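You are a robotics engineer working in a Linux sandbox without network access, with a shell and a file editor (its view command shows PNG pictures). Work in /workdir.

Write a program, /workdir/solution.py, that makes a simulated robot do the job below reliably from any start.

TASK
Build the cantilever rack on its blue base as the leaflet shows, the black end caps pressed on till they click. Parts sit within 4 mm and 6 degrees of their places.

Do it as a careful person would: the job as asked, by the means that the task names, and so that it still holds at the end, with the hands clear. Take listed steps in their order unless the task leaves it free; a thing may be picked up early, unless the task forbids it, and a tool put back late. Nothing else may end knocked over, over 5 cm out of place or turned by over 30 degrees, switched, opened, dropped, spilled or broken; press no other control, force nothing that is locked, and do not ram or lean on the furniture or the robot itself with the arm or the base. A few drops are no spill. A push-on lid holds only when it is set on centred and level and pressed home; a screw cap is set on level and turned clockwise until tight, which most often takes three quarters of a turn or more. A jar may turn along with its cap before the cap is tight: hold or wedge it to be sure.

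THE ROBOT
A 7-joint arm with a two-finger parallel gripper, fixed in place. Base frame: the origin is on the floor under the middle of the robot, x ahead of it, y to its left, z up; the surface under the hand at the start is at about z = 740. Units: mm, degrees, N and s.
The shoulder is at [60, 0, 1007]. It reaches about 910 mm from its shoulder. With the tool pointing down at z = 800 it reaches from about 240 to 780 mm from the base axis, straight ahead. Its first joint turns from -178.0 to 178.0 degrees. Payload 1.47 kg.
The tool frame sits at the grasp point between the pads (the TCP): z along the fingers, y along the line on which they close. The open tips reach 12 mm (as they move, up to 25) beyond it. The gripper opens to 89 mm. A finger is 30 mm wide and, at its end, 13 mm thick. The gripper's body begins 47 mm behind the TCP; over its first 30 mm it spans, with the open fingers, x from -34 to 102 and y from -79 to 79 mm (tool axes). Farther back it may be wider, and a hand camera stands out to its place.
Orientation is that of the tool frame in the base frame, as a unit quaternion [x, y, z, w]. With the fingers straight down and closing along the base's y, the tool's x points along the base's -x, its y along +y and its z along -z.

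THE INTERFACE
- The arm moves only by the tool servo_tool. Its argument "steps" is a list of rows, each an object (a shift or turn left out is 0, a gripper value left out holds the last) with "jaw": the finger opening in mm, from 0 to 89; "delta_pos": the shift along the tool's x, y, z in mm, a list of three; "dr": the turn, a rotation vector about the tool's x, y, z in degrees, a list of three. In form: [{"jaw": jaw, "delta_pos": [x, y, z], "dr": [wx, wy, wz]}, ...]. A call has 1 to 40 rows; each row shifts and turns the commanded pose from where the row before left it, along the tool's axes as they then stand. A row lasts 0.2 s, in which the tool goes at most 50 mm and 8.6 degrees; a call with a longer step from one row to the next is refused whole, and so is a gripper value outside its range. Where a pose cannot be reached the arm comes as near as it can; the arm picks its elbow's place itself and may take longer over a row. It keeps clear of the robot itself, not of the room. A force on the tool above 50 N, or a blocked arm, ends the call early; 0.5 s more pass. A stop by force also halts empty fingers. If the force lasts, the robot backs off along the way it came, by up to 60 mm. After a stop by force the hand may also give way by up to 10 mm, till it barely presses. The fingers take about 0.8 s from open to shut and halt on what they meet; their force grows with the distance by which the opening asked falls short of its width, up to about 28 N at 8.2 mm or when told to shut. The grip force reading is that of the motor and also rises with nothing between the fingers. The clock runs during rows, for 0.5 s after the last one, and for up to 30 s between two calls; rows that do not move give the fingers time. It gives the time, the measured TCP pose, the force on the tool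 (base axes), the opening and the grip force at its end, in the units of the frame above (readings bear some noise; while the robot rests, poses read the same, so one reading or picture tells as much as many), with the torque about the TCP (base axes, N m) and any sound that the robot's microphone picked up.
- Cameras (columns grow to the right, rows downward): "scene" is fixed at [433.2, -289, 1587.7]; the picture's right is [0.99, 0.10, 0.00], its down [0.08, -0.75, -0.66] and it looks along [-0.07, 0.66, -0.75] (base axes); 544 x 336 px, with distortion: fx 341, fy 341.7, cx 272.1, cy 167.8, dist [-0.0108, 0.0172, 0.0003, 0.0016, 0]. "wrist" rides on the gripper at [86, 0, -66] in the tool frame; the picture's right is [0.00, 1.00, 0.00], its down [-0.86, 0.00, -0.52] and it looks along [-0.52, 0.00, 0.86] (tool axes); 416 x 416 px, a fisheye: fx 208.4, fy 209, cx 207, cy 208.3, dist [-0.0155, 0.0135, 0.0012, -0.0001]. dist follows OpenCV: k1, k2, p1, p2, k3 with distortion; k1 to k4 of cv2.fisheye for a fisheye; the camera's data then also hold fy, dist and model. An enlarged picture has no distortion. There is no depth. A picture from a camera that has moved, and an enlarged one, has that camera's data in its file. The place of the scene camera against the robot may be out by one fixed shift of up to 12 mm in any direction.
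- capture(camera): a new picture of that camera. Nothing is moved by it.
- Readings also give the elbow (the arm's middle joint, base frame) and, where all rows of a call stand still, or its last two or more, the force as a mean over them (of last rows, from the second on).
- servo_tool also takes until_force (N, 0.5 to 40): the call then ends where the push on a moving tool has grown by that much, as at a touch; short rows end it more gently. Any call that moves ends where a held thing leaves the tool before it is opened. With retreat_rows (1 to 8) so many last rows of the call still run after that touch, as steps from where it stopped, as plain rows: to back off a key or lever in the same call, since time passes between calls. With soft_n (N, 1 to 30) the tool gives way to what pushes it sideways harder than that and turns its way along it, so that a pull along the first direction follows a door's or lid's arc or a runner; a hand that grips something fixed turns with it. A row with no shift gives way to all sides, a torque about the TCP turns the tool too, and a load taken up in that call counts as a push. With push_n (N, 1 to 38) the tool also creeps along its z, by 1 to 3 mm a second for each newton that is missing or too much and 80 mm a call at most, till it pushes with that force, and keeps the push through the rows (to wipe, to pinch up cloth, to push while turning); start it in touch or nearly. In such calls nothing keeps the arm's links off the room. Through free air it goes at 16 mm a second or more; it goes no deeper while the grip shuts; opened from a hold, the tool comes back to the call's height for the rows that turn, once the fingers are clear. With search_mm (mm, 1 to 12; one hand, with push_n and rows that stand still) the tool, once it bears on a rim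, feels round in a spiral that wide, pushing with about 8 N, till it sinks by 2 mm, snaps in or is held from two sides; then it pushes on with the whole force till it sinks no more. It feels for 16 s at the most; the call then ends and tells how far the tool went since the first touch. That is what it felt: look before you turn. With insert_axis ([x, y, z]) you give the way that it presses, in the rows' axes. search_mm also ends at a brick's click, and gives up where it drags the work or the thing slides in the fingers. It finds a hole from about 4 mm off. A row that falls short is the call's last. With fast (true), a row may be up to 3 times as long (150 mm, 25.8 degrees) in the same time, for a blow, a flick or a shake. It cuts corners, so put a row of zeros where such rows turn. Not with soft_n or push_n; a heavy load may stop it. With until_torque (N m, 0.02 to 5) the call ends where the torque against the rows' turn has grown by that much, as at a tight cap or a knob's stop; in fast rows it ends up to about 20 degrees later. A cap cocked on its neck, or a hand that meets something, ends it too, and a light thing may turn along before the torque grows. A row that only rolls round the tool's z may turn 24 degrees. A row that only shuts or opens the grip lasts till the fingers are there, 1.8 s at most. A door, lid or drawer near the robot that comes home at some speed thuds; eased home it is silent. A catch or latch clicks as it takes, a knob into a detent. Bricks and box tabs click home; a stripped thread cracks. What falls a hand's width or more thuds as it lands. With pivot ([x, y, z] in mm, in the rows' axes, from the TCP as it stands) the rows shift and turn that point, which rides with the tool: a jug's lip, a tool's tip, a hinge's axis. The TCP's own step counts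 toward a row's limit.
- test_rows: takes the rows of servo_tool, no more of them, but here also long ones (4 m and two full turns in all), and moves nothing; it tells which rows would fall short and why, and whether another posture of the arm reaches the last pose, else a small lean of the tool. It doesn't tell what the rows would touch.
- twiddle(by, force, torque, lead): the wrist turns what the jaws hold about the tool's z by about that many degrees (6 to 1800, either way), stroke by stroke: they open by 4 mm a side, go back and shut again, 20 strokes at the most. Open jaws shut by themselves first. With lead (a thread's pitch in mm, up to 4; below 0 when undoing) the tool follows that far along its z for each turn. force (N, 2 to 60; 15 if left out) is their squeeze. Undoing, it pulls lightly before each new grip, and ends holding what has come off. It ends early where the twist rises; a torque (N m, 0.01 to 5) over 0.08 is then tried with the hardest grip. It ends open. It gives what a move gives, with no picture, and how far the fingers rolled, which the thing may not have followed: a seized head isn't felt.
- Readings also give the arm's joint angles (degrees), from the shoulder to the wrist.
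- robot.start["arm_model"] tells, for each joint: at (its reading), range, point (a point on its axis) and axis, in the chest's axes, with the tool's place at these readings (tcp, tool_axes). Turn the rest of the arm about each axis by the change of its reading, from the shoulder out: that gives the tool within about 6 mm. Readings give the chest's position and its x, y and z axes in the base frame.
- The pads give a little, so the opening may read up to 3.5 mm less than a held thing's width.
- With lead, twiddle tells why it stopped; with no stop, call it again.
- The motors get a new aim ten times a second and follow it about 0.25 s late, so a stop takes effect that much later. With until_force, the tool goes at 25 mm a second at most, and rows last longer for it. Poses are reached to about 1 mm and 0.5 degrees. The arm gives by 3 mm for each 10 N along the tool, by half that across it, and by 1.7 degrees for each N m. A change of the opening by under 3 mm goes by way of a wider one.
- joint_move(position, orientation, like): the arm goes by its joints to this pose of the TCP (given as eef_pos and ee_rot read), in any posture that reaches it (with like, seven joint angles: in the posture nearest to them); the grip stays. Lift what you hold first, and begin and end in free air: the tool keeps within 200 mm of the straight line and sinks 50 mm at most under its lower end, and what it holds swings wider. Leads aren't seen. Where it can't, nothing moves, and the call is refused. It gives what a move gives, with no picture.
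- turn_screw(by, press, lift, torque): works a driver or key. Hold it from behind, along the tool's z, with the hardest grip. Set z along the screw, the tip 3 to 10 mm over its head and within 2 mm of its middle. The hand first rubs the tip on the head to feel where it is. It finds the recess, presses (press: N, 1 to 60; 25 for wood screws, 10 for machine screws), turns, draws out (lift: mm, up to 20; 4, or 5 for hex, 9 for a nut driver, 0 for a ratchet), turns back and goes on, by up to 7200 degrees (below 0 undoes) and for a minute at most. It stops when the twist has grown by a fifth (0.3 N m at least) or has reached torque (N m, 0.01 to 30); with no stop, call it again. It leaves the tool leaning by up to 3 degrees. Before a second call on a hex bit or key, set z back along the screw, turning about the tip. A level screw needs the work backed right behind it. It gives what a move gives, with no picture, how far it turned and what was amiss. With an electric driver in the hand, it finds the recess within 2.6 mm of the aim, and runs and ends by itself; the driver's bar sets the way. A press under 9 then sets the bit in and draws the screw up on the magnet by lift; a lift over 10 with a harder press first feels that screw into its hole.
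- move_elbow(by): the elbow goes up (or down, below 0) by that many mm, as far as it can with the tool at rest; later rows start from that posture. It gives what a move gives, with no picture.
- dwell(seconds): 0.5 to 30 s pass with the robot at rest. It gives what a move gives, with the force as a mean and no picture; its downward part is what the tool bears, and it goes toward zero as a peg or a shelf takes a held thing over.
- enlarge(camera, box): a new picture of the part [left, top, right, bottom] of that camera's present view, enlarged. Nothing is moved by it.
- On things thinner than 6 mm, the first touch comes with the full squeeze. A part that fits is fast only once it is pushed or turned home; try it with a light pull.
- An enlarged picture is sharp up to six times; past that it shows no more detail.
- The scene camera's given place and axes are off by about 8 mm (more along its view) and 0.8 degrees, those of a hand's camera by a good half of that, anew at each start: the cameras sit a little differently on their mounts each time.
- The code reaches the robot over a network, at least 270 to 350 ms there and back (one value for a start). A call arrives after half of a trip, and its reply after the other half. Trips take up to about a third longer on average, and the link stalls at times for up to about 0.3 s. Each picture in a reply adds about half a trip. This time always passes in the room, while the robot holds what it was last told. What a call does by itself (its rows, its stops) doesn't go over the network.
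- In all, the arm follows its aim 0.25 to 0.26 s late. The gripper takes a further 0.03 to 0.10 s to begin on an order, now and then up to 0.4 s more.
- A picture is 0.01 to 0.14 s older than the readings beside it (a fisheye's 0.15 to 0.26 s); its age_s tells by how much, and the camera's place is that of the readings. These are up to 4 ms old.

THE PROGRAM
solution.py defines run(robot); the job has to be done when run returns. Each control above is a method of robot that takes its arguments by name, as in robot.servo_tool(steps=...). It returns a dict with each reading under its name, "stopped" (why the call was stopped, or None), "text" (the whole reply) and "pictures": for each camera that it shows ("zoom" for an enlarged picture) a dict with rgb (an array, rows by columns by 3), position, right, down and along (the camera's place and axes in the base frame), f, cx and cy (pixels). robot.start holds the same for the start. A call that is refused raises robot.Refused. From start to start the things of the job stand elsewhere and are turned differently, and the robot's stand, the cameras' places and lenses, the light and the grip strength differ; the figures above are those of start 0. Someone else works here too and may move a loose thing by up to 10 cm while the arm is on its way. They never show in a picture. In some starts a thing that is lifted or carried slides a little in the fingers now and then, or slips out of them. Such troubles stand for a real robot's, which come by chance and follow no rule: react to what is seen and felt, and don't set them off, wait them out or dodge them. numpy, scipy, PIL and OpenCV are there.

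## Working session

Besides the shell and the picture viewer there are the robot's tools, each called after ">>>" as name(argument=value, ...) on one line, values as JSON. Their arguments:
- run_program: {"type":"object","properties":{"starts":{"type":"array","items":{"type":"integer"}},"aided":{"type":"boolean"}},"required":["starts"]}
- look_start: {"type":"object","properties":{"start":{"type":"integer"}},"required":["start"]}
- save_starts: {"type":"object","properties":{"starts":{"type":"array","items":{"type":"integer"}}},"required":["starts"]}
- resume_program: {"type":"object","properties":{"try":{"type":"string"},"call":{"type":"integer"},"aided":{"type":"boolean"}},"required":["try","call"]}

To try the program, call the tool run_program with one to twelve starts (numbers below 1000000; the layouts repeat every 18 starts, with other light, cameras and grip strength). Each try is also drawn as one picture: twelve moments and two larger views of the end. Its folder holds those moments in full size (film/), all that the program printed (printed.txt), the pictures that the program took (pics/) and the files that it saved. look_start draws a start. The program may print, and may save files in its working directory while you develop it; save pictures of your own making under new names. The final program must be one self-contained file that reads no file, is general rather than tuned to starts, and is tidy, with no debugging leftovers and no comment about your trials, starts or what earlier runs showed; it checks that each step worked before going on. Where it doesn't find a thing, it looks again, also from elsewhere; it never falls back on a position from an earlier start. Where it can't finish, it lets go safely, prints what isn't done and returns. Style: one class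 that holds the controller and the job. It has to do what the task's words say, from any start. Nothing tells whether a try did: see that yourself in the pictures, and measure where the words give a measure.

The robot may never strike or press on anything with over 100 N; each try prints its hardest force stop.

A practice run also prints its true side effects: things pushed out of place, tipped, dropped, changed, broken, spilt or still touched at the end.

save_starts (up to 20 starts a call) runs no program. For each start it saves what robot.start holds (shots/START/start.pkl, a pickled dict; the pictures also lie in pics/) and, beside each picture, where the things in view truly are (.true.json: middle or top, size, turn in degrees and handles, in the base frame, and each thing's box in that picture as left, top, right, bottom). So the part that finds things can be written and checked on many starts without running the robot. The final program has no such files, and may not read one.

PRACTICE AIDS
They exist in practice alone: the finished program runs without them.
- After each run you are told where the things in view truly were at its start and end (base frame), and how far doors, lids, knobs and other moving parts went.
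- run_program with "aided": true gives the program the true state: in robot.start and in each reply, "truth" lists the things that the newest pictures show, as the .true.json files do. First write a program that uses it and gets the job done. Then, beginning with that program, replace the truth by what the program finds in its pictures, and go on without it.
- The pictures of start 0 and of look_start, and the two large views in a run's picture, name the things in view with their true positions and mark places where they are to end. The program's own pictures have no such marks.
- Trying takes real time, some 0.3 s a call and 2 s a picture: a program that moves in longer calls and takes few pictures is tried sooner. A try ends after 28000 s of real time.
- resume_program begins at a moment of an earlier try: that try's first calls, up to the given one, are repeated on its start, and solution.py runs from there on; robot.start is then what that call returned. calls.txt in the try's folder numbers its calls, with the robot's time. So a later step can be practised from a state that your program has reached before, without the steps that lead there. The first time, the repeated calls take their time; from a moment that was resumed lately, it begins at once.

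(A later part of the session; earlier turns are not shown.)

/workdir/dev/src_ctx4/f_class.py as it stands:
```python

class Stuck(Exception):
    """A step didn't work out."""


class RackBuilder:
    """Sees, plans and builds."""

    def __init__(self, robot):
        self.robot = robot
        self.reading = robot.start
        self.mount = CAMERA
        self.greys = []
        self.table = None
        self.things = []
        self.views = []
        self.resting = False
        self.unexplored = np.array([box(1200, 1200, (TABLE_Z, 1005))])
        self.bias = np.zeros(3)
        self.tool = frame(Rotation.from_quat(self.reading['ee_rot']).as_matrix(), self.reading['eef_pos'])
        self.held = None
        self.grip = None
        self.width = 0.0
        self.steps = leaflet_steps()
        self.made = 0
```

```bash
cd /workdir/dev/src; cat d_vision.py e_grasps.py f_class.py
```

```text
# ---------------------------------------------------------------- pictures

def table_colour(rgb, guess, tolerance):
    """The colour of the grey table in this picture: that of the pixels with nearly the tint of the guess."""
    pixels = cv2.blur(rgb, (3, 3))[::3, ::3].reshape(-1, 3)
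    light = pixels / guess
    alike = (np.ptp(light, axis=1) < tolerance * light.mean(1)) & (light.mean(1) > 0.6)
    return np.median(pixels[alike], axis=0) if alike.mean() > 0.06 else guess


def colour_labels(rgb, grey):
    """The colour of each pixel. Hues are taken in linear light, where glare doesn't change them."""
    smooth = cv2.GaussianBlur(rgb.astype(np.float32), (0, 0), 0.6)
    light = smooth / grey.astype(np.float32)
    hue = (cv2.cvtColor(light ** 2.2, cv2.COLOR_RGB2HSV)[..., 0] + 20) % 360 - 20
    value, chroma = light.max(2), np.ptp(light, axis=2)
    pure = chroma / (value + 1e-6)
    bluish = cv2.GaussianBlur(light[..., 2] - light[..., 1], (0, 0), 1.2) > 0.025 * value + 0.003
    label = np.full(hue.shape, OTHER, np.uint8)
    label[pure < 0.16] = GREY
    label[((value < 0.45) & (chroma < 0.07)) | ((value < 0.85) & (pure < 0.16) & bluish)] = BLACK
    label[(hue > 222) & (hue < 250) & (pure > 0.24) & (chroma > 0.055)] = BLUE
    label[(hue > 90) & (hue < 150) & (pure > 0.22) & (chroma > 0.04)] = GREEN
    warm = (hue < 68) & (pure > 0.16) & (chroma > 0.1)
    label[warm] = WOOD
    label[warm & (hue > 45 - 18 * pure) & ((pure > 0.36) | (hue > 56)) & (value > 0.4)] = YELLOW
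    label[warm & (pure > 0.3) & (hue < np.where(smooth[..., 0] > 247, 26, 4.5 + 12.5 * value))] = ORANGE
    return label


def project(view, eye, points):
    """The pixels at which a camera with the pose eye shows these points, and their depths."""
    local = (points - eye[:3, 3]) @ eye[:3, :3]
    depth = np.maximum(local[..., 2], 1.0)
    return local[..., :2] / depth[..., None] * view.f + view.centre, depth


def labels_at(label, pixels):
    index = np.rint(pixels).astype(int)
    x, y = index[..., 0], index[..., 1]
    inside = (x >= 0) & (y >= 0) & (x < label.shape[1]) & (y < label.shape[0])
    return np.where(inside, label.ravel()[np.where(inside, y * label.shape[1] + x, 0)], HIDDEN)


def spread_over(view, eye, image, corner, pitch, size):
    """What a picture shows at each point of a grid (x, y, z); zero where the point is out of sight."""
    lens = np.array([[view.f, 0, view.centre[0]], [0, view.f, view.centre[1]], [0, 0, 1]])
    grid = lens @ (inverse(eye) @ frame(np.diag(pitch), corner))[:3]
    flat = grid[2, 0] * np.arange(size[0])[:, None] + grid[2, 1] * np.arange(size[1])
    layers = np.zeros((size[2], size[0], size[1], *image.shape[2:]), np.float32)
    for k, layer in enumerate(layers):
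        plane = np.c_[grid[:, 1], grid[:, 0], grid[:, 3] + k * grid[:, 2]]
        cv2.warpPerspective(image, plane, (size[1], size[0]), layer, cv2.INTER_LINEAR | cv2.WARP_INVERSE_MAP)
        if flat.min() + plane[2, 2] < 20:
            layer[flat + plane[2, 2] < 20] = 0
    return np.moveaxis(layers, 0, 2)


def outline_mask(view, eye, boxes, grow):
    """The pixels that these boxes cover when they are grown by so many mm."""
    mask = np.zeros(view.label.shape, np.uint8)
    pixels, depth = project(view, eye, moved(boxes, CORNERS * (1 + grow / halves(boxes))[:, None]))
    for corners in pixels[depth.min(1) > 5]:
        cv2.fillConvexPoly(mask, cv2.convexHull(np.rint(corners).astype(np.int32)), 1)
    return mask > 0


def votes_for(colour):
    """How strongly a pixel with each label speaks for or against a thing of this colour."""
    votes = np.full(CLAIMED + 1, -0.15)
    votes[[GREY, OTHER, PRINT, WOOD, BLACK, HIDDEN, CLAIMED]] = -1, -0.7, -1, -0.5, -0.4, 0, 0
    votes[colour] = 0.3 if colour == GREY else 1
    if colour == GREY:
        votes[[BLUE, BLACK, OTHER, WOOD]] = -1, 0, 0, -0.2
    return votes


VOTES = np.array([votes_for(colour) for colour in range(PRINT + 1)])
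TABLE_VOTES = np.array([1, 0.5, 1, 1, 0, -1, 0, -1.5, 0, 0, 0])
TAPS = np.arange(-10, 11)
LAGS = TAPS[:, None] - TAPS[4:-4]
SLOPE = (LAGS * np.exp(-LAGS ** 2 / 4.5) / 4.3).astype(np.float32)
STEP = (-np.sign(LAGS) * (np.abs(LAGS) <= 4) / 4).astype(np.float32)


def find_edges(view, pixels, pace, colour, sense):
    """Search across edges, six paces either way, for where a colour ends (sense 1), begins (-1) or is shaded (0).

    Gives how many paces off each edge lies, whether there is one, and whether another part covers the spot.
    """
    grid = (pixels[:, None] + pace[:, None] * TAPS[:, None]).astype(np.float32)
    tone = np.swapaxes(cv2.remap(view.tone, grid, None, cv2.INTER_LINEAR), 1, 2)
    slope = tone @ SLOPE
    slope = np.linalg.norm(slope - 0.6 * slope.mean(1, keepdims=True), axis=1)
    labels = cv2.remap(view.label, grid, None, cv2.INTER_NEAREST)
    within = labels == colour[:, None]
    covered = ((labels >= BLUE) & (labels <= YELLOW) & ~within)[:, 5:11].mean(1) > 0.6
    change = np.where(sense[:, None] == 0, 1, np.clip(within @ STEP * sense[:, None], 0, 1))
    rows = np.arange(len(pixels))
    best = (slope * (0.05 + change) * np.exp(-(TAPS[4:-4] / 9) ** 2)).argmax(1).clip(1, 11)
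    for _ in range(2):
        best = (best + slope[rows[:, None], best[:, None] + (-1, 0, 1)].argmax(1) - 1).clip(1, 11)
    a, b, c = (slope[rows, best + k] for k in (-1, 0, 1))
    found = (b >= np.maximum(a, c)) & (change[rows, best] > 0.2) & ((sense != 0) | (b > 0.025 * tone.mean((1, 2))))
    return best - 6 + np.clip((a - c) / np.minimum(2 * (a - 2 * b + c), -1e-9), -1, 1), found, covered


def match_edges(form, eye, view, reach, others):
    """Look for the outline of a shape within reach of where it should be.

    The camera's pose eye and the other things (boxes, colours) are given in the shape's frame. For each
    visible point of the outline this gives its place, its outward direction, how far out the picture shows
    it, whether it does, the size of a pixel there, and a weight that is lower where no colour changes.
    """
    origin = eye[:3, 3]
    facing = np.einsum('nkj,nj->nk', form.sides, origin - form.edge)
    on = np.flatnonzero(facing[:, 0] * facing[:, 1] < 0)
    out = unit(np.cross(form.tangent[on], form.edge[on] - origin))
    out *= np.sign(np.einsum('nj,nkj->n', out, form.sides[on]))[:, None]
    owner = form.edge_piece[on]
    points = form.edge[on] + out * form.rounding[owner, None]
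    pixels, depth = project(view, eye, points)
    keep = (depth > 20) & (pixels > 6).all(1) & (pixels < np.array(view.label.shape[::-1]) - 7).all(1)
    points, out, owner, pixels = points[keep], out[keep], owner[keep], pixels[keep]
    if len(points) == 0:
        return points, out, np.zeros(0), np.zeros(0, bool), np.zeros(0), np.zeros(0)
    across = project(view, eye, points + out)[0] - pixels
    grain = 1 / np.linalg.norm(across, axis=1)
    boxes, colours = np.concatenate([form.boxes, others[0]]), np.concatenate([form.colours, others[1]])
    aside = out * np.maximum(0.8, 1.3 * grain)[:, None]
    hits = ray_hits(origin, np.vstack([points - aside, points + aside]), boxes).reshape(2, len(points), -1)
    hits[:, np.arange(len(points)), owner] = np.inf
    nearest = hits.min(2) - np.linalg.norm(points - origin, axis=1)
    own, beyond = colours[owner], np.where(np.isfinite(nearest[1]), colours[hits[1].argmin(1)], GREY)
    sense = np.where(own == GREY, -1 * (beyond == BLUE), beyond != own)
    keep = (nearest[0] > -2.5) & (nearest[1] > np.where(sense == 0, 4, -6)) & ((sense != 0) | (reach <= 4))
    if not keep.any():
        return points[keep], out[keep], np.zeros(0), np.zeros(0, bool), np.zeros(0), np.zeros(0)
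    pace = np.maximum(reach / 6, grain[keep] / 2)
    offset, found, covered = find_edges(view, pixels[keep], across[keep] * pace[:, None],
                                        np.where(own == GREY, beyond, own)[keep], sense[keep])
    weight = np.where(sense[keep] == 0, 0.4, 1) * np.where(covered, 0.1, 1)
    return points[keep], out[keep], offset * pace, found, grain[keep], weight


def match_faces(form, eye, view, label, others):
    """The visible area of a shape, the part of it that has the right colour, and the sum of its votes."""
    origin = eye[:3, 3]
    area = form.area * np.einsum('nj,nj->n', form.normal, unit(origin - form.face))
    seen = labels_at(label, project(view, eye, form.face)[0])
    on = np.flatnonzero((area > 0) & (seen != HIDDEN))
    if len(on) == 0:
        return np.zeros(3)
    hits = ray_hits(origin, form.face[on], np.concatenate([form.boxes, others[0]]))
    hits[np.arange(len(on)), form.face_piece[on]] = np.inf
    on = on[hits.min(1) > np.linalg.norm(form.face[on] - origin, axis=1) - 1.5]
    colour = form.colours[form.face_piece[on]]
    painted = colour != GREY
    return np.array([painted, painted & (seen[on] == colour), VOTES[colour, seen[on]]]) @ area[on]


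def edge_maps(view):
    """How clearly a picture shows a level edge at each pixel, and how clearly an upright one."""
    light, maps = np.log(view.tone + 0.02), []
    for axis, way in enumerate((1, -1)):
        smooth = cv2.GaussianBlur(light, (0, 0), **dict(zip(('sigmaX', 'sigmaY'), (2.5, 0.8)[::way])))
        slope = np.linalg.norm(np.gradient(smooth, axis=axis), axis=2)
        ridge = np.maximum(slope - cv2.blur(slope, (1, 11)[::way]), 0)
        maps.append(ridge / (cv2.dilate(ridge, np.ones((11, 1)[::way], np.uint8)) + 0.02))
    return maps


def unhidden(form, origins, points):
    """Whether each of these points of a shape can be seen from each origin (origins by points)."""
    pace, free = 1 / (np.float32(origins[:, None] - points) + 1e-6), True
    for bounds in form.boxes:
        middle, half = np.float32(bounds[:3, 3] - points) * pace, np.float32(halves(bounds) - 1.6) * np.abs(pace)
        enter = np.maximum.reduce(np.moveaxis(middle - half, 2, 0).copy())
        leave = np.minimum.reduce(np.moveaxis(middle + half, 2, 0).copy())
        free = free & ((enter > leave) | (enter < 0))
    return free


def grip_merits(form, view, poses, maps, tolerance):
    """How well a picture bears out each of many poses of a held part in the camera's frame.

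    The maps tell of level and upright edges, of the part's colour, and of what the hand leaves in sight.
    Creases count as well as the outline, and level edges count double, since they show how the part has slid.
    """
    origins = inverse(poses)[:, :3, 3]

    def pixels(points):
        return np.float32(project(view, np.eye(4), moved(poses, points))[0])

    def sample(image, where):
        return cv2.remap(image, where, None, cv2.INTER_LINEAR)

    def mean(weights, values):
        return (weights * values).sum(1) / (weights.sum(1) + weights[0].sum() + 20) * 2

    level = np.abs(form.tangent @ poses[0, 0, :3]) > 0.7
    on = np.flatnonzero(level | (np.arange(len(level)) % 3 == 0))
    sides, points = form.sides[on], form.edge[on] - form.blunt * form.sides[on].sum(1)
    facing = np.einsum('mkj,nj->knm', sides, origins) > np.einsum('mkj,mj->km', sides, points)[:, None]
    shown = (facing[0] ^ facing[1]) | (facing[0] & ((sides[:, 0] * sides[:, 1]).sum(1) < 0.5))
    where = pixels(points)
    length = np.minimum(np.linalg.norm(pixels(points + form.tangent[on]) - where, axis=2) * 100 / view.f, 1.5)
    window = np.ones((2 * int(tolerance * view.f / 100) + 1,) * 2, np.uint8)
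    found = np.where(level[on], *(sample(cv2.dilate(image, window), where) for image in maps[:2]))
    merit = mean(shown * unhidden(form, origins, points) * sample(maps[3], where) * length * (3 + 3 * level[on]),
                 found - 0.25)
    on = np.flatnonzero(form.colours[form.face_piece] != GREY)[::len(form.face) // 300 + 1]
    rays, where = origins[:, None] - form.face[on], pixels(form.face[on])
    square = np.maximum(np.einsum('mj,nmj->nm', form.normal[on], unit(rays)), 0)
    area = square * form.area[on] * unhidden(form, origins, form.face[on]) * 1e4 / (rays ** 2).sum(2)
    votes = sample(maps[2], where)
    return merit + 0.4 * mean(area * sample(maps[3], where), votes * np.where(votes < 0, np.minimum(2.5 * square, 1), 1))


def edge_rows(points, out):
    """How far each outline point moves outward for a step (shift, rotation vector) of its frame."""
    return np.c_[out, np.radians(np.cross(points, out))]


def firmness(spreads, about=np.eye(4)):
    """Rows that hold a pose to where it is, within these spreads of shift and turn in the frame about."""
    axes = about[:3, :3].T
    rows = np.r_[edge_rows(np.tile(about[:3, 3], (3, 1)), axes), np.c_[np.zeros((3, 3)), axes]]
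    return rows / np.array(spreads, float)[:, None]


def robust_step(rows, offsets, weights, scales, holds, drift):
    """The step that best explains the offsets, paying little heed to those far beyond their scales.

    Outlines may show a little too wide or too narrow all round, so that is solved for as well.
    """
    rows, holds, drift = np.c_[rows, np.ones(len(rows))], block_diag(holds, 1 / 0.3), np.r_[drift, 0]
    step = np.zeros(rows.shape[1])
    for widen in (2.0, 1.4, 1.0, 1.0):
        trust = weights / (1 + ((offsets - rows @ step) / (widen * scales)) ** 2)
        step = np.linalg.solve(rows.T @ (rows * trust[:, None]) + holds.T @ holds,
                               rows.T @ (offsets * trust) - holds.T @ holds @ drift)
    LASTD[0] = step[-1]
    return step[:-1]


# The frame of each part's main piece with z along its axis, the leans of that axis that are searched, and
# the turns that leave the main piece in the same space.
ROLLS = [turn(x=flip) @ turn(z=roll) for flip in (0, 180) for roll in (0, 90, 180, 270)]
SPINES = {'upright': (np.eye(4), (0, 80, 85, 90), ROLLS),
          'tie': (shift(z=13) @ turn(y=90), (0, 70, 78, 84, 90), ROLLS),
          'arm': (shift(z=13) @ turn(x=90), (0, 45, 60, 74, 82, 90), ROLLS),
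          'pin': (shift(z=8), (0, 90), ROLLS[::4]),
          'cap': (shift(z=1), (0, 90), ROLLS[::4] + [roll @ turn(x=90) for roll in ROLLS[:4]])}
CELL = 6.0
DEBUG = lambda *a: None
LOG = print
TRUTH = SHOW = lambda *a: ""
LASTD = [0]
FLAT = firmness((30, 30, 0.3, 0.1, 0.1, 15))


def leeway(kind, pose):
    """How firmly a first guess at a pose is held. A cap's outline tells too little of how it leans."""
    if kind not in PARTS:
        return FLAT
    lean = {'cap': 0.2, 'pin': 4}.get(kind, 15)
    return firmness((10, 10, 10, lean, lean, 15), frame(pose[:3, :3].T))



# ---------------------------------------------------------------- grasps, resting poses and places

PAD = np.array([(x, 0, z) for x in np.arange(-14, 15, 2.0) for z in np.arange(-12, 25, 2.0)])
PLAY = 9.0
PINCH = shift(z=12)


def grasp_table(kind, weight, *ways):
    """Grasps of a part: the tool's pose in the part's frame, the width, the middle of the touch, and a cost.

    Each way gives the box that is gripped, a frame in it with the fingers closing along y, the stops along z
    at which the pads may end, and an extra cost. Across, the pads end at the box's middle, at its far side
    or past it.
    """
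    form, rows = SHAPES[kind], []
    for piece, spine, stops, extra in ways:
        half, thick, _ = np.abs((inverse(spine) @ piece)[:3, :3]).sum(1)
        tip, poses = fingertip(2 * thick), []
        for angle, stop, side in product(range(0, 360, 15), stops, (0, 180)):
            aside, along = np.round([np.sin(np.radians(angle)), np.cos(np.radians(angle))], 6)
            ends = np.array([0.5, half - 3]) - tip * abs(aside) - 16 * abs(along)
            z = stop - np.sign(along) * (tip * abs(along) + 16 * abs(aside))
            poses += [spine @ shift(x, 0, z) @ turn(y=angle) @ turn(z=side)
                      for x in np.unique(np.r_[np.sign(aside) * ends, -8 * aside])]
        poses = np.array(poses)
        pads = moved(poses, PAD)
        touch = (np.abs(moved(inverse(piece), pads)) < 1).all(2)
        area = 4 * touch.sum(1) + 1e-6
        middle = 4 * np.einsum('np,npj->nj', touch, pads) / area[:, None]
        spread = 4 * (np.linalg.norm(pads - middle[:, None], axis=2) * touch).sum(1) / area + 1e-6
        cost = extra + 250 / area + 0.1 * weight * np.linalg.norm(middle - form.centre, axis=1) / spread
        free = clearance(poses[:, None] @ fingers(2 * thick + 2), form.boxes, 1) > 0.5
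        free &= (clearance(poses[:, None] @ HAND, form.boxes, 6) > 5) & (area > 110)
        rows.append((poses[free], np.full(free.sum(), 2 * thick), middle[free], cost[free]))
    return [np.concatenate(column) for column in zip(*rows)]


def across(kind, stops, rolls=(0, 90)):
    return [(SHAPES[kind].boxes[0], SPINES[kind][0] @ turn(z=roll), stops, 0) for roll in rolls]


GRASPS = {'upright': grasp_table('upright', 4.3, *across('upright', (-95, -35, -10, 15, 35, 62, 82, 100))),
          'tie': grasp_table('tie', 1.4, *across('tie', 17.9 * np.arange(-4, 5))),
          'arm': grasp_table('arm', 1.2, *across('arm', range(-36, 37, 12)),
                             (SHAPES['arm'].boxes[1], shift(0, 46, -10), (-12, -6, 4, 10), 3),
                             (box(10, (39, 49), 23), shift(y=44) @ turn(x=90), (-12, -8, 0), 5)),
          'pin': grasp_table('pin', 0.3, *across('pin', (-16, -9, -4, 0, 9), (0,))),
          'cap': grasp_table('cap', 0.3, *across('cap', (-7.5, -1.7, 2.5, 6.7), (0,)))}
SYMMETRIES = {'pin': [turn(z=angle) for angle in range(0, 180, 15)], 'cap': [turn(), turn(z=90)]}

# The ways in which each part can be set down, with a cost for those in which it stands less safely.
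RESTS = {'upright': ((turn(), 0), (turn(y=90), 0), (turn(y=-90), 0)),
         'tie': ((turn(x=90), 0), (turn(x=-90), 0), (turn(y=90), 2), (turn(y=-90), 2)),
         'arm': ((turn(x=15.6), 0), (turn(x=-90), 0), (turn(y=90), 0), (turn(y=-90), 0)),
         'pin': ((turn(), 1), (turn(y=90), 1)),
         'cap': ((turn(), 0), (turn(y=90), 1))}

# How deep each part goes into its place, and from where it comes to the mouth of that place.
DEPTHS = {'upright': 40, 'tie': 26, 'arm': 26, 'pin': 16, 'cap': 7}
TIPS = {'upright': (0, 0, -120), 'tie': (0, -4.5, -20.5), 'arm': (0, 46, -23), 'pin': (0, 0, -19), 'cap': (0, 0, -9.5)}
LEADS = {'upright': (0, 0, 30), 'tie': (0, 45, 15), 'arm': (0, -40, 0), 'pin': (0, 0, 25), 'cap': (0, 0, 25)}


class Record(SimpleNamespace):
    """Named values that are equal only to themselves."""
    __eq__, __ne__, __hash__ = object.__eq__, object.__ne__, object.__hash__


def Slot(kind, *seats):
    return Record(kind=kind, seats=seats, part=None, misses=0)


def leaflet_steps():
    """The places in the rack, step by step. Each is given by its poses in the frames of what bears it."""
    base = Slot('base')
    posts = [Slot('upright', (base, shift(x, 50, 142))) for x in SPIGOTS]
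    steps = [[base], posts]
    steps += [[Slot('tie', *[(post, shift(-x, 20.5, z - 5.5)) for post, x in zip(posts, SPIGOTS)])] for z in BACK_POCKETS]
    for z in FRONT_POCKETS:
        arms = [Slot('arm', (post, shift(0, -62, z - 3))) for post in posts]
        steps += [arms, [Slot('pin', (arm, shift(0, -39, 26))) for arm in arms]]
    return steps + [[Slot('cap', (post, shift(z=122.5))) for post in posts]]


def seat_of(slot):
    """The pose that a part has in this place."""
    poses = [(bearer.part.pose if bearer.part else seat_of(bearer)) @ seat for bearer, seat in slot.seats]
    if len(poses) == 1:
        return poses[0]
    mouths = [moved(pose, np.array([[x, -4.5, 0]]))[0] for pose, x in zip(poses, SPIGOTS)]
    along = unit(mouths[1] - mouths[0])
    back = unit(np.cross(poses[0][:3, 2] + poses[1][:3, 2], along))
    return frame(np.array([along, back, np.cross(along, back)]).T, np.mean(mouths, axis=0)) @ shift(y=4.5)


def rack_play(kind):
    """How firmly a part of the rack is held to its known pose: it can rock a little about its foot."""
    if kind == 'base':
        return firmness((2, 2, 0.2, 0.05, 0.05, 1))
    return firmness((0.4, 0.4, 0.4, 0.4, 0.4, 0.4), shift(*TIPS[kind]))


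def way_in(kind, seat):
    """The shifts from its seat by which a part stands in the free air, at the mouth of its place, and home."""
    mouth = np.array([0, 0, DEPTHS[kind] + 3.0])
    return np.array([mouth + LEADS[kind], mouth, 0 * mouth]) @ seat[:3, :3].T


def displaced(poses, shifts):
    """Each pose shifted by each of its shifts (poses by shifts)."""
    result = np.repeat(poses[:, None], shifts.shape[1], axis=1)
    result[..., :3, 3] += shifts
    return result


WAY_DOWN = np.array([60 * UP, 30 * UP, 0 * UP])


def slid(grip, slides):
    """The grips that come of these slides between the pads (x, y, z and a turn about y)."""
    steps = np.tile(np.eye(4), (len(slides), 1, 1))
    steps[:, :3, :3] = Rotation.from_rotvec(slides[:, 3:] * (0, 1, 0), degrees=True).as_matrix()
    steps[:, :3, 3] = slides[:, :3]
    return PINCH @ steps @ inverse(PINCH) @ grip


def standoff(tools):
    """Where the open hand stands before it goes in to a grasp, and after it has let go."""
    return shift(z=15) @ tools @ shift(z=-60)


class Stuck(Exception):
    """A move didn't work out; the job goes on from what is known then."""


class RackBuilder:
    """Sees, plans and builds."""

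    def __init__(self, robot):
        self.robot = robot
        self.reading = robot.start
        self.tool = frame(Rotation.from_quat(self.reading['ee_rot']).as_matrix(), self.reading['eef_pos'])
        self.bias = np.zeros(3)     # of the tool's readings against those of its camera
        self.resting = False
        self.mount = CAMERA
        self.greys = []
        self.table = None
        self.things = []
        self.doubts = []            # spots at which things may not be as they are known
        self.reserved = np.array([box(1200, 1200, (TABLE_Z, 1005))])
        self.held = None
        self.grip = None            # the held part's pose in the tool's frame
        self.firm_grip = None       # that pose as it was when the part was taken or last slid
        self.width = 0.0
        self.errands = []           # parts to be set aside
        self.rejected = []
        self.steps = leaflet_steps()
        self.random = np.random.default_rng(0)
```

```bash
cd /workdir/dev/src; cat g_see.py
```

```text
    # ------------------------------------------------------------ seeing

    def add(self, kind, pose):
        self.things.append(Record(kind=kind, pose=pose, slot=None, tries=0, failed=[], parked=False))
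        return self.things[-1]

    def all_of(self, kind):
        return [thing for thing in self.things if thing.kind == kind]

    def scenery(self, *without):
        """The boxes of all known things but these, and their colours."""
        things = [thing for thing in self.things if thing not in without]
        return (np.concatenate([np.zeros((0, 4, 4))] + [t.pose @ SHAPES[t.kind].boxes for t in things]),
                np.concatenate([np.zeros(0, int)] + [SHAPES[t.kind].colours for t in things]))

    def make_view(self, picture, gap):
        axes = np.array([picture['right'], picture['down'], picture['along']]).T
        tool = frame(Rotation.from_matrix(axes).as_matrix(), picture['position']) @ inverse(CAMERA)
        rgb = picture['rgb']
        if not self.greys:
            self.greys.append(table_colour(rgb[:len(rgb) * 3 // 5], np.array([150, 147, 137]), 0.2))
        grey = table_colour(rgb, np.median(self.greys, axis=0), 0.07) if picture['f'] > 130 else self.greys[0]
        self.greys.append(grey)
        return Record(
            tool=tool, f=picture['f'], centre=np.array([picture['cx'], picture['cy']]),
            tone=((rgb / grey) ** 1.6).astype(np.float32), label=colour_labels(rgb, grey),
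            hand=tool @ np.concatenate([fingers(gap), HAND[[0, 2]]]))

    def best_views(self, views, points, count):
        """The views that show the most of these points, and the most sharply."""
        merits = []
        for view in views:
            eye = view.tool @ self.mount
            pixels, depth = project(view, eye, points)
            shown = (labels_at(view.label, pixels) != HIDDEN) & np.isinf(ray_hits(eye[:3, 3], points, view.hand)).all(1)
            merits.append(shown.mean() * np.sqrt(view.f / depth.mean()))
        return [views[k] for k in np.argsort(merits)[::-1][:count] if merits[k] > 0]

    def sights(self, views, kind, pose, *without, count=6):
        """The best views of a thing, each with its camera's pose and the other boxes that lie in line with it."""
        boxes, colours = self.scenery(*without)
        result = []
        for view in self.best_views(views, moved(pose, SHAPES[kind].inside[:12]), count):
            eye = view.tool @ self.mount
            every = np.concatenate([boxes, view.hand])
            line = eye[:3, 3] + np.linspace(0.1, 1.2, 12)[:, None] * (pose[:3, 3] - eye[:3, 3])
            near = box_distance(line, every).min(0) < SHAPES[kind].reach + 45
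            result.append((view, eye, every[near], np.r_[colours, [BLACK] * len(view.hand)][near]))
        return result

    @staticmethod
    def edge_evidence(kind, pose, sights, reach):
        """Rows for the thing's pose and the camera's mount, offsets, weights, scales, and the share that fits."""
        local = inverse(pose)
        table, fitting, total = [np.zeros((0, 15))], 0, 0
        for view, eye, boxes, colours in sights:
            eye = local @ eye
            points, out, offset, found, grain, clear = match_edges(SHAPES[kind], eye, view, reach, (local @ boxes, colours))
            fitting += clear @ (found & (np.abs(offset) < 0.5 + 0.7 * grain))
            total += clear.sum()
            points, out, offset, grain, clear = (array[found] for array in (points, out, offset, grain, clear))
            seen = (points - eye[:3, 3]) @ eye[:3, :3]
            weight = clear ** 2 * min(1, 25 / max(len(points), 1)) / ((0.4 * grain) ** 2 + (0.001 * seen[:, 2]) ** 2 + 0.02)
            table.append(np.c_[edge_rows(points, out), -edge_rows(seen, out @ eye[:3, :3]), offset, weight,
                               np.maximum(reach / 5, 0.15 + 0.4 * grain)])
        return np.vstack(table), fitting / (total + 5)

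    def fit(self, kind, pose, sights, reaches, holds):
        """The pose nearby at which the thing's outline meets the edges in the pictures, and how well it does."""
        start, share = pose, 0
        for reach in reaches:
            table, share = self.edge_evidence(kind, pose, sights, reach)
            pose = stepped(pose, robust_step(table[:, :6], *table[:, 12:].T, holds, difference(start, pose)))
        return pose, share

    @staticmethod
    def coverage(kind, pose, sights, labels=None):
        """For each view: the thing's visible area, the part with its colour, and the sum of its votes."""
        local = inverse(pose)
        return np.array([match_faces(SHAPES[kind], local @ eye, view, labels[view] if labels else view.label,
                                     (local @ boxes, colours))
                         for view, eye, boxes, colours in sights]).reshape(-1, 3)

    def calibrate(self, pose, views, reaches):
        """Fit the camera's place on the hand together with the base's pose, and give that pose."""
        holds = block_diag(FLAT, firmness((5, 5, 9, 0.5, 0.5, 0.5)))
        for reach in reaches:
            sights = self.sights(views, 'base', pose, *self.all_of('base'), count=12)
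            table = self.edge_evidence('base', pose, sights, reach)[0]
            drift = np.r_[difference(levelled(pose), pose), difference(CAMERA, self.mount)]
            step = robust_step(table[:, :12], *table[:, 12:].T, holds, drift)
            self.mount, pose = stepped(self.mount, step[6:]), stepped(pose, step[:6])
        return pose

    def unclaimed(self, views, colour, *without):
        """Each view's labels without the hand, and without what known things of this colour account for."""
        boxes, colours = self.scenery(*without)
        labels = {}
        for view in views:
            eye = view.tool @ self.mount
            label = labels[view] = view.label.copy()
            known = boxes if colour == BLACK else boxes[(colours == colour) | (colours == PRINT)]
            label[(label == colour) & outline_mask(view, eye, known, 2.5)] = CLAIMED
            label[outline_mask(view, eye, view.hand, 2)] = HIDDEN
        return labels

    def likelihood(self, views, labels, votes, corner, pitch, size):
        """The mean vote of the views at each point of a grid."""
        table = np.float32(np.c_[votes, np.arange(CLAIMED + 1) != HIDDEN])
        total = sum(spread_over(view, view.tool @ self.mount, table[labels[view]], corner, pitch, size)
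                    for view in views)
        return total[..., 0] / np.maximum(total[..., 1], 2)

    def over_table(self, heights):
        """The corner, pitch and size of the grid that lies at these evenly spaced heights over the table's cells."""
        return (self.table.cells[0, 0] + heights[0] * UP, (CELL, CELL, heights[-1] - heights[len(heights) - 2]),
                (*self.table.within.shape, len(heights)))

    def sweep(self, volume, samples, weights, headings):
        """The few poses flat on the table at which weighted samples meet the most in a volume over its cells."""
        padded = np.pad(np.moveaxis(volume, 2, 0), ((0, 0), (60, 60), (60, 60))).astype(np.float32)
        rows, columns = self.table.within.shape
        scores = np.zeros((len(headings), rows, columns), np.float32)
        for score, heading in zip(scores, headings):
            for (i, j, k), weight in zip(np.rint(moved(turn(z=heading), samples) / CELL).astype(int), weights):
                score += np.float32(weight) * padded[k, 60 + i:60 + i + rows, 60 + j:60 + j + columns]
        scores *= self.table.within
        poses = []
        while len(poses) < 3 and scores.max() > 0:
            k, i, j = np.unravel_index(scores.argmax(), scores.shape)
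            poses.append(shift(*self.table.cells[i, j]) @ turn(z=headings[k]))
            scores[np.abs(headings - headings[k]) < 20, max(i - 3, 0):i + 4, max(j - 3, 0):j + 4] = 0
        return poses

    def find_leaflet(self, views):
        """The leaflet stands where all views agree on its print."""
        total = squares = count = 0
        for view in views:
            light = np.log(view.tone.mean(2) + 0.05)
            ink = cv2.GaussianBlur(light, (0, 0), view.f / 130) - cv2.GaussianBlur(light, (0, 0), view.f / 40)
            ink = np.tanh(12 * ink) * (cv2.blur(np.float32(view.label == GREY), (9, 9)) > 0.3)
            ink[outline_mask(view, view.tool @ self.mount, view.hand, 6)] = 0
            seen = spread_over(view, view.tool @ self.mount, ink, *self.over_table(CELL * np.arange(46)))
            total, squares, count = total + seen, squares + seen ** 2, count + (seen != 0)
        face = SHAPES['leaflet'].face[SHAPES['leaflet'].normal[:, 2] > 0.5]
        face = moved(LEAFLET_LEAN, face[face[:, 1] > 25])
        headings = np.arange(-60, 60, 1.5) + azimuth(self.table.top[:3, 3]) - 90
        poses = self.sweep((total ** 2 - squares) / np.maximum(count, 3), face, np.ones(len(face)), headings)
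        self.things = [thing for thing in self.things if thing.kind != 'leaflet']
        if poses:
            self.add('leaflet', poses[0] @ LEAFLET_LEAN)

    def flat_poses(self, views, labels, kind):
        """The likeliest poses of the base or of a holder."""
        form = SHAPES[kind]
        spread = np.arange(-160, 161, 9.0)
        samples = np.array(list(product(spread, spread, [form.boxes[0, 2, 3]])))
        outside = box_distance(samples, form.boxes).min(1)
        inner, ring = outside < 0, (outside > 4) & (outside < 14)
        volume = self.likelihood(views, labels, VOTES[form.colours[0]], *self.over_table([1.7 * samples[0, 2]]))
        weights = inner / inner.sum() - 0.6 * ring / ring.sum()
        poses = self.sweep(volume, samples[inner | ring] * (1, 1, 0), weights[inner | ring], np.arange(0, 180, 5))
        return [pose @ turn(z=half) for pose in poses for half in (0, 180)]

    def find_holder(self, views, kind):
        labels = self.unclaimed(views, WOOD)
        poses = self.flat_poses(views, labels, kind)
        fits = [self.appraise(kind, pose, self.sights(views, kind, pose), labels, (10, 10, 5, 3, 2)) for pose in poses]
        best = max(fits, key=lambda fit: fit.score * fit.sound, default=None)
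        if best and best.sound:
            self.add(kind, best.pose)

    def place_base(self, views):
        """Find the base, and by it the camera's true place on the hand."""
        labels = self.unclaimed(views, BLUE)
        trials = []
        for pose in self.flat_poses(views, labels, 'base')[:2]:
            self.mount = CAMERA
            pose = self.calibrate(pose, views, (16, 12, 8, 5, 3))
            trials.append((self.appraise('base', pose, self.sights(views, 'base', pose), labels, (2,)), self.mount))
        best, self.mount = max(trials, key=lambda trial: trial[0].score, default=(None, CAMERA))
        return best and best.sound and self.add('base', best.pose)

    def plausibility(self, kind, pose, *without):
        """Less for a part that is sunk into other things, and less if they don't bear it up."""
        if kind not in PARTS:
            return 1.0
        form = SHAPES[kind]
        solid = np.concatenate([self.scenery(*without)[0], GROUND[None]])
        solid = solid[box_distance(pose[None, :3, 3], solid)[0] < form.reach + 5]
        if len(solid) == 0:
            return 0.5
        points = moved(pose, np.vstack([form.edge, form.face]))
        distance = box_distance(points, solid).min(1)
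        touching = (points[distance < 3.5] - moved(pose, form.centre[None]))[:, :2].astype(np.float32)
        borne = len(touching) > 2 and cv2.pointPolygonTest(cv2.convexHull(touching), (0.0, 0.0), True) > -3
        return 0.95 ** max(-distance.min() - 2, 0) * (1 if borne else 0.75)

    def appraise(self, kind, pose, sights, labels, reaches, *without):
        """Fit the thing from this pose on, and tell how well the views bear it out."""
        form = SHAPES[kind]
        pose, share = self.fit(kind, pose, sights, reaches, leeway(kind, pose))
        area, right, gain = self.coverage(kind, pose, sights, labels).T
        showing = ((right > 0.4 * area) & (right > 0.03 * form.area.sum())).sum()
        score = gain.sum() * (0.1 + share) * self.plausibility(kind, pose, *without)
        if kind == 'cap' and pose[2, 2] < 0.9:
            score *= 0.7
        sound = share > 0.35 and showing >= 2 and gain.sum() > 0.3 * area.sum()
        DEBUG(kind, pose[:3, 3], pose[2, :3], round(share, 2), showing, round(gain.sum() / (area.sum() + 1), 2), self.plausibility(kind, pose, *without), int(score))
        return SimpleNamespace(pose=pose, share=share, score=score, sound=sound)

    def best_variant(self, kind, pose, sights, labels, *without):
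        """The best fit among the poses in which the part's main piece fills the same space."""
        spine, _, variants = SPINES[kind]
        poses = [pose @ spine @ variant @ inverse(spine) for variant in variants]
        if kind == 'cap' or (kind == 'upright' and abs(pose[2, 2]) > 0.98):
            poses = [self.lowered(kind, pose, *without) for pose in poses]
        odds = [self.plausibility(kind, pose, *without) for pose in poses]
        fits = [self.appraise(kind, pose, sights, labels, (4, 3, 2), *without)
                for pose, chance in zip(poses, odds) if chance > 0.5 * max(odds)]
        return max(fits, key=lambda fit: fit.score)

    def lowered(self, kind, pose, *without):
        """The pose moved up or down till the thing rests on the table or on a holder."""
        boxes, colours = self.scenery(*without)
        rises = TABLE_Z - moved(pose, SHAPES[kind].vertices)[:, 2].min() + np.arange(0, 40, 2.0)
        poses = np.array([shift(z=rise) @ pose for rise in rises])
        return poses[(clearance(poses[:, None] @ SHAPES[kind].boxes, boxes[colours == WOOD], 0) > -1.5).argmax()]

    def rough_poses(self, kind, seed, views, labels):
        """A few poses near the seed in which the part lies within what all views show of its colour."""
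        form = SHAPES[kind]
        pitch = np.clip(form.reach / 20, 2.5, 6)
        spine, leans, _ = SPINES[kind]
        room = form.reach + 10
        low = np.r_[seed[:2] - 2 * room, TABLE_Z - 1.5 * pitch]
        size = np.ceil(np.array([4 * room, 4 * room, 2 * form.reach + 50]) / pitch).astype(int) + 3
        volume = self.likelihood(views, labels, VOTES[form.colours[0]], low, (pitch,) * 3, size)
        volume[:, :, [0, 1, -1]] = -1
        inside = moved(inverse(spine) @ form.boxes[0], np.random.default_rng(0).uniform(-0.9, 0.9, (60, 3)))
        turns = [turn(z=yaw) @ turn(y=lean) for lean in leans
                 for yaw in np.arange(0, 360 if 0 < lean < 90 else 180, np.clip(500 / form.reach, 5, 20))
                 if lean or yaw < 1]
        anchors = np.argwhere(volume > 0.35)
        anchors = anchors[np.linalg.norm(low[:2] + pitch * anchors[:, :2] - seed[:2], axis=1) < room]
        if len(anchors) == 0:
            return []
        anchors = anchors[::len(anchors) // 2000 + 1]
        padded = np.pad(volume, ((0, 0), (0, 0), (30, 30)), constant_values=-1).copy()
        strides = np.array(padded.strides) // padded.itemsize
        cells = np.rint(moved(np.array(turns), inside) / pitch).astype(int) @ strides
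        scores = np.array([padded.take(((anchors + (0, 0, 30)) @ strides)[:, None] + row).mean(1) for row in cells])
        poses = []
        axes = np.array(turns)[:, :3, 2]
        while len(poses) < 4 and scores.max() > 0.15:
            k, a = np.unravel_index(scores.argmax(), scores.shape)
            poses.append(shift(*low + pitch * anchors[a]) @ turns[k])
            alike = np.abs(axes @ axes[k]) > np.cos(2 * pitch / form.reach + 0.05)
            scores[np.ix_(alike, np.linalg.norm(anchors - anchors[a], axis=1) < 3.5)] = 0
        return [pose @ turn(x=flip) @ turn(z=roll) @ inverse(spine) for pose in poses for flip in (0, 180)
                for roll in range(0, {'pin': 1, 'cap': 90}.get(kind, 360), 30)]

    def recognise(self, kind, seed, views, labels):
        """Try to account for what is seen at the seed as a part of this kind."""
        form, (spine, _, variants) = SHAPES[kind], SPINES[kind]
        near = self.best_views(views, seed + min(form.reach / 2, 20) * CORNERS, 6)
        poses = self.rough_poses(kind, seed, near, labels)
        if not poses:
            return False
        first = np.clip(form.reach / 6, 4, 10)
        sights = self.sights(views, kind, poses[0])
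        for slide in (True, False):
            gains = [self.coverage(kind, pose, sights[:4], labels)[:, 2].sum() for pose in poses]
            fits = [self.appraise(kind, poses[k], sights, labels, (first, first, first / 2, 3))
                    for k in np.argsort(gains)[::-1][:5 if slide else 3]]
            best = max(fits, key=lambda fit: fit.score)
            if not slide or form.reach < 100:
                break
            poses = [best.pose @ spine @ shift(z=z) @ variant @ inverse(spine)
                     for z in range(-72, 73, 8) for variant in variants]
        if best.share > 0.2:
            best = self.best_variant(kind, best.pose, self.sights(views, kind, best.pose), labels)
        return best.sound and self.add(kind, best.pose)

    def find(self, views, kind):
        """Look in these views for the parts of this kind that aren't known yet; gives the spots that stay unclear."""
        form = SHAPES[kind]
        spot = np.sort(halves(form.boxes[0]))[1]
        heights = np.arange(6, 62, 7)
        points = self.table.cells[:, :, None] + UP * heights[:, None]
        untried, unclear, odds = self.table.inset > 12 if kind == 'cap' else self.table.within.copy(), [], None
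        while len(unclear) < 6 and len(self.all_of(kind)) < form.count:
            if odds is None:
                labels = self.unclaimed(views, form.colours[0])
                odds = self.likelihood(views, labels, VOTES[form.colours[0]], *self.over_table(heights))
                odds = cv2.GaussianBlur(np.maximum(odds, 0) * untried[..., None], (0, 0), spot / 10)
            best = np.unravel_index((odds * untried[..., None]).argmax(), odds.shape)
            if odds[best] < 0.1 or not untried[best[:2]]:
                break
            if self.recognise(kind, points[best], views, labels):
                odds = None
            else:
                untried &= np.linalg.norm(points[:, :, 0, :2] - points[best][:2], axis=2) > 2 * spot + 10
                unclear.append(points[best])
        return unclear

    def map_table(self, views):
        """Find the grey work table among its neighbours, as a grid of cells that are on it."""
        steps = np.arange(-1320, 1321, CELL)
        cells = np.stack(np.meshgrid(steps + SHOULDER[0], steps, [TABLE_Z], indexing='ij'), -1)[:, :, 0]
        votes = self.likelihood(views, self.unclaimed(views, GREY), TABLE_VOTES, cells[0, 0], (CELL,) * 3,
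                                (*cells.shape[:2], 1))[..., 0]
        middle = (len(steps) // 2,) * 2
        trials = []
        for heading in np.arange(0, 360, 1.5):
            turned = cv2.warpAffine(votes, cv2.getRotationMatrix2D(middle, -heading, 1), votes.shape)
            score = cv2.blur(turned, tuple(np.int32(2 * halves(TABLE)[1::-1] / CELL).tolist()))
            near = (np.abs(steps[:, None]) < 500) & (steps > 400) & (steps < 900)
            i, j = np.unravel_index(np.where(near, score, -1).argmax(), score.shape)
            trials.append((score[i, j], heading, steps[i], steps[j]))
        _, heading, x, y = max(trials)
        top = shift(SHOULDER[0]) @ turn(z=heading) @ shift(x, y) @ TABLE
        inset = -box_distance(cells.reshape(-1, 3), top[None]).reshape(votes.shape)
        j, i, columns, rows = cv2.boundingRect(np.uint8(inset > -20))
        crop = np.s_[i:i + rows, j:j + columns]
        self.table = SimpleNamespace(cells=cells[crop], inset=inset[crop], within=inset[crop] > -20, top=top)
```

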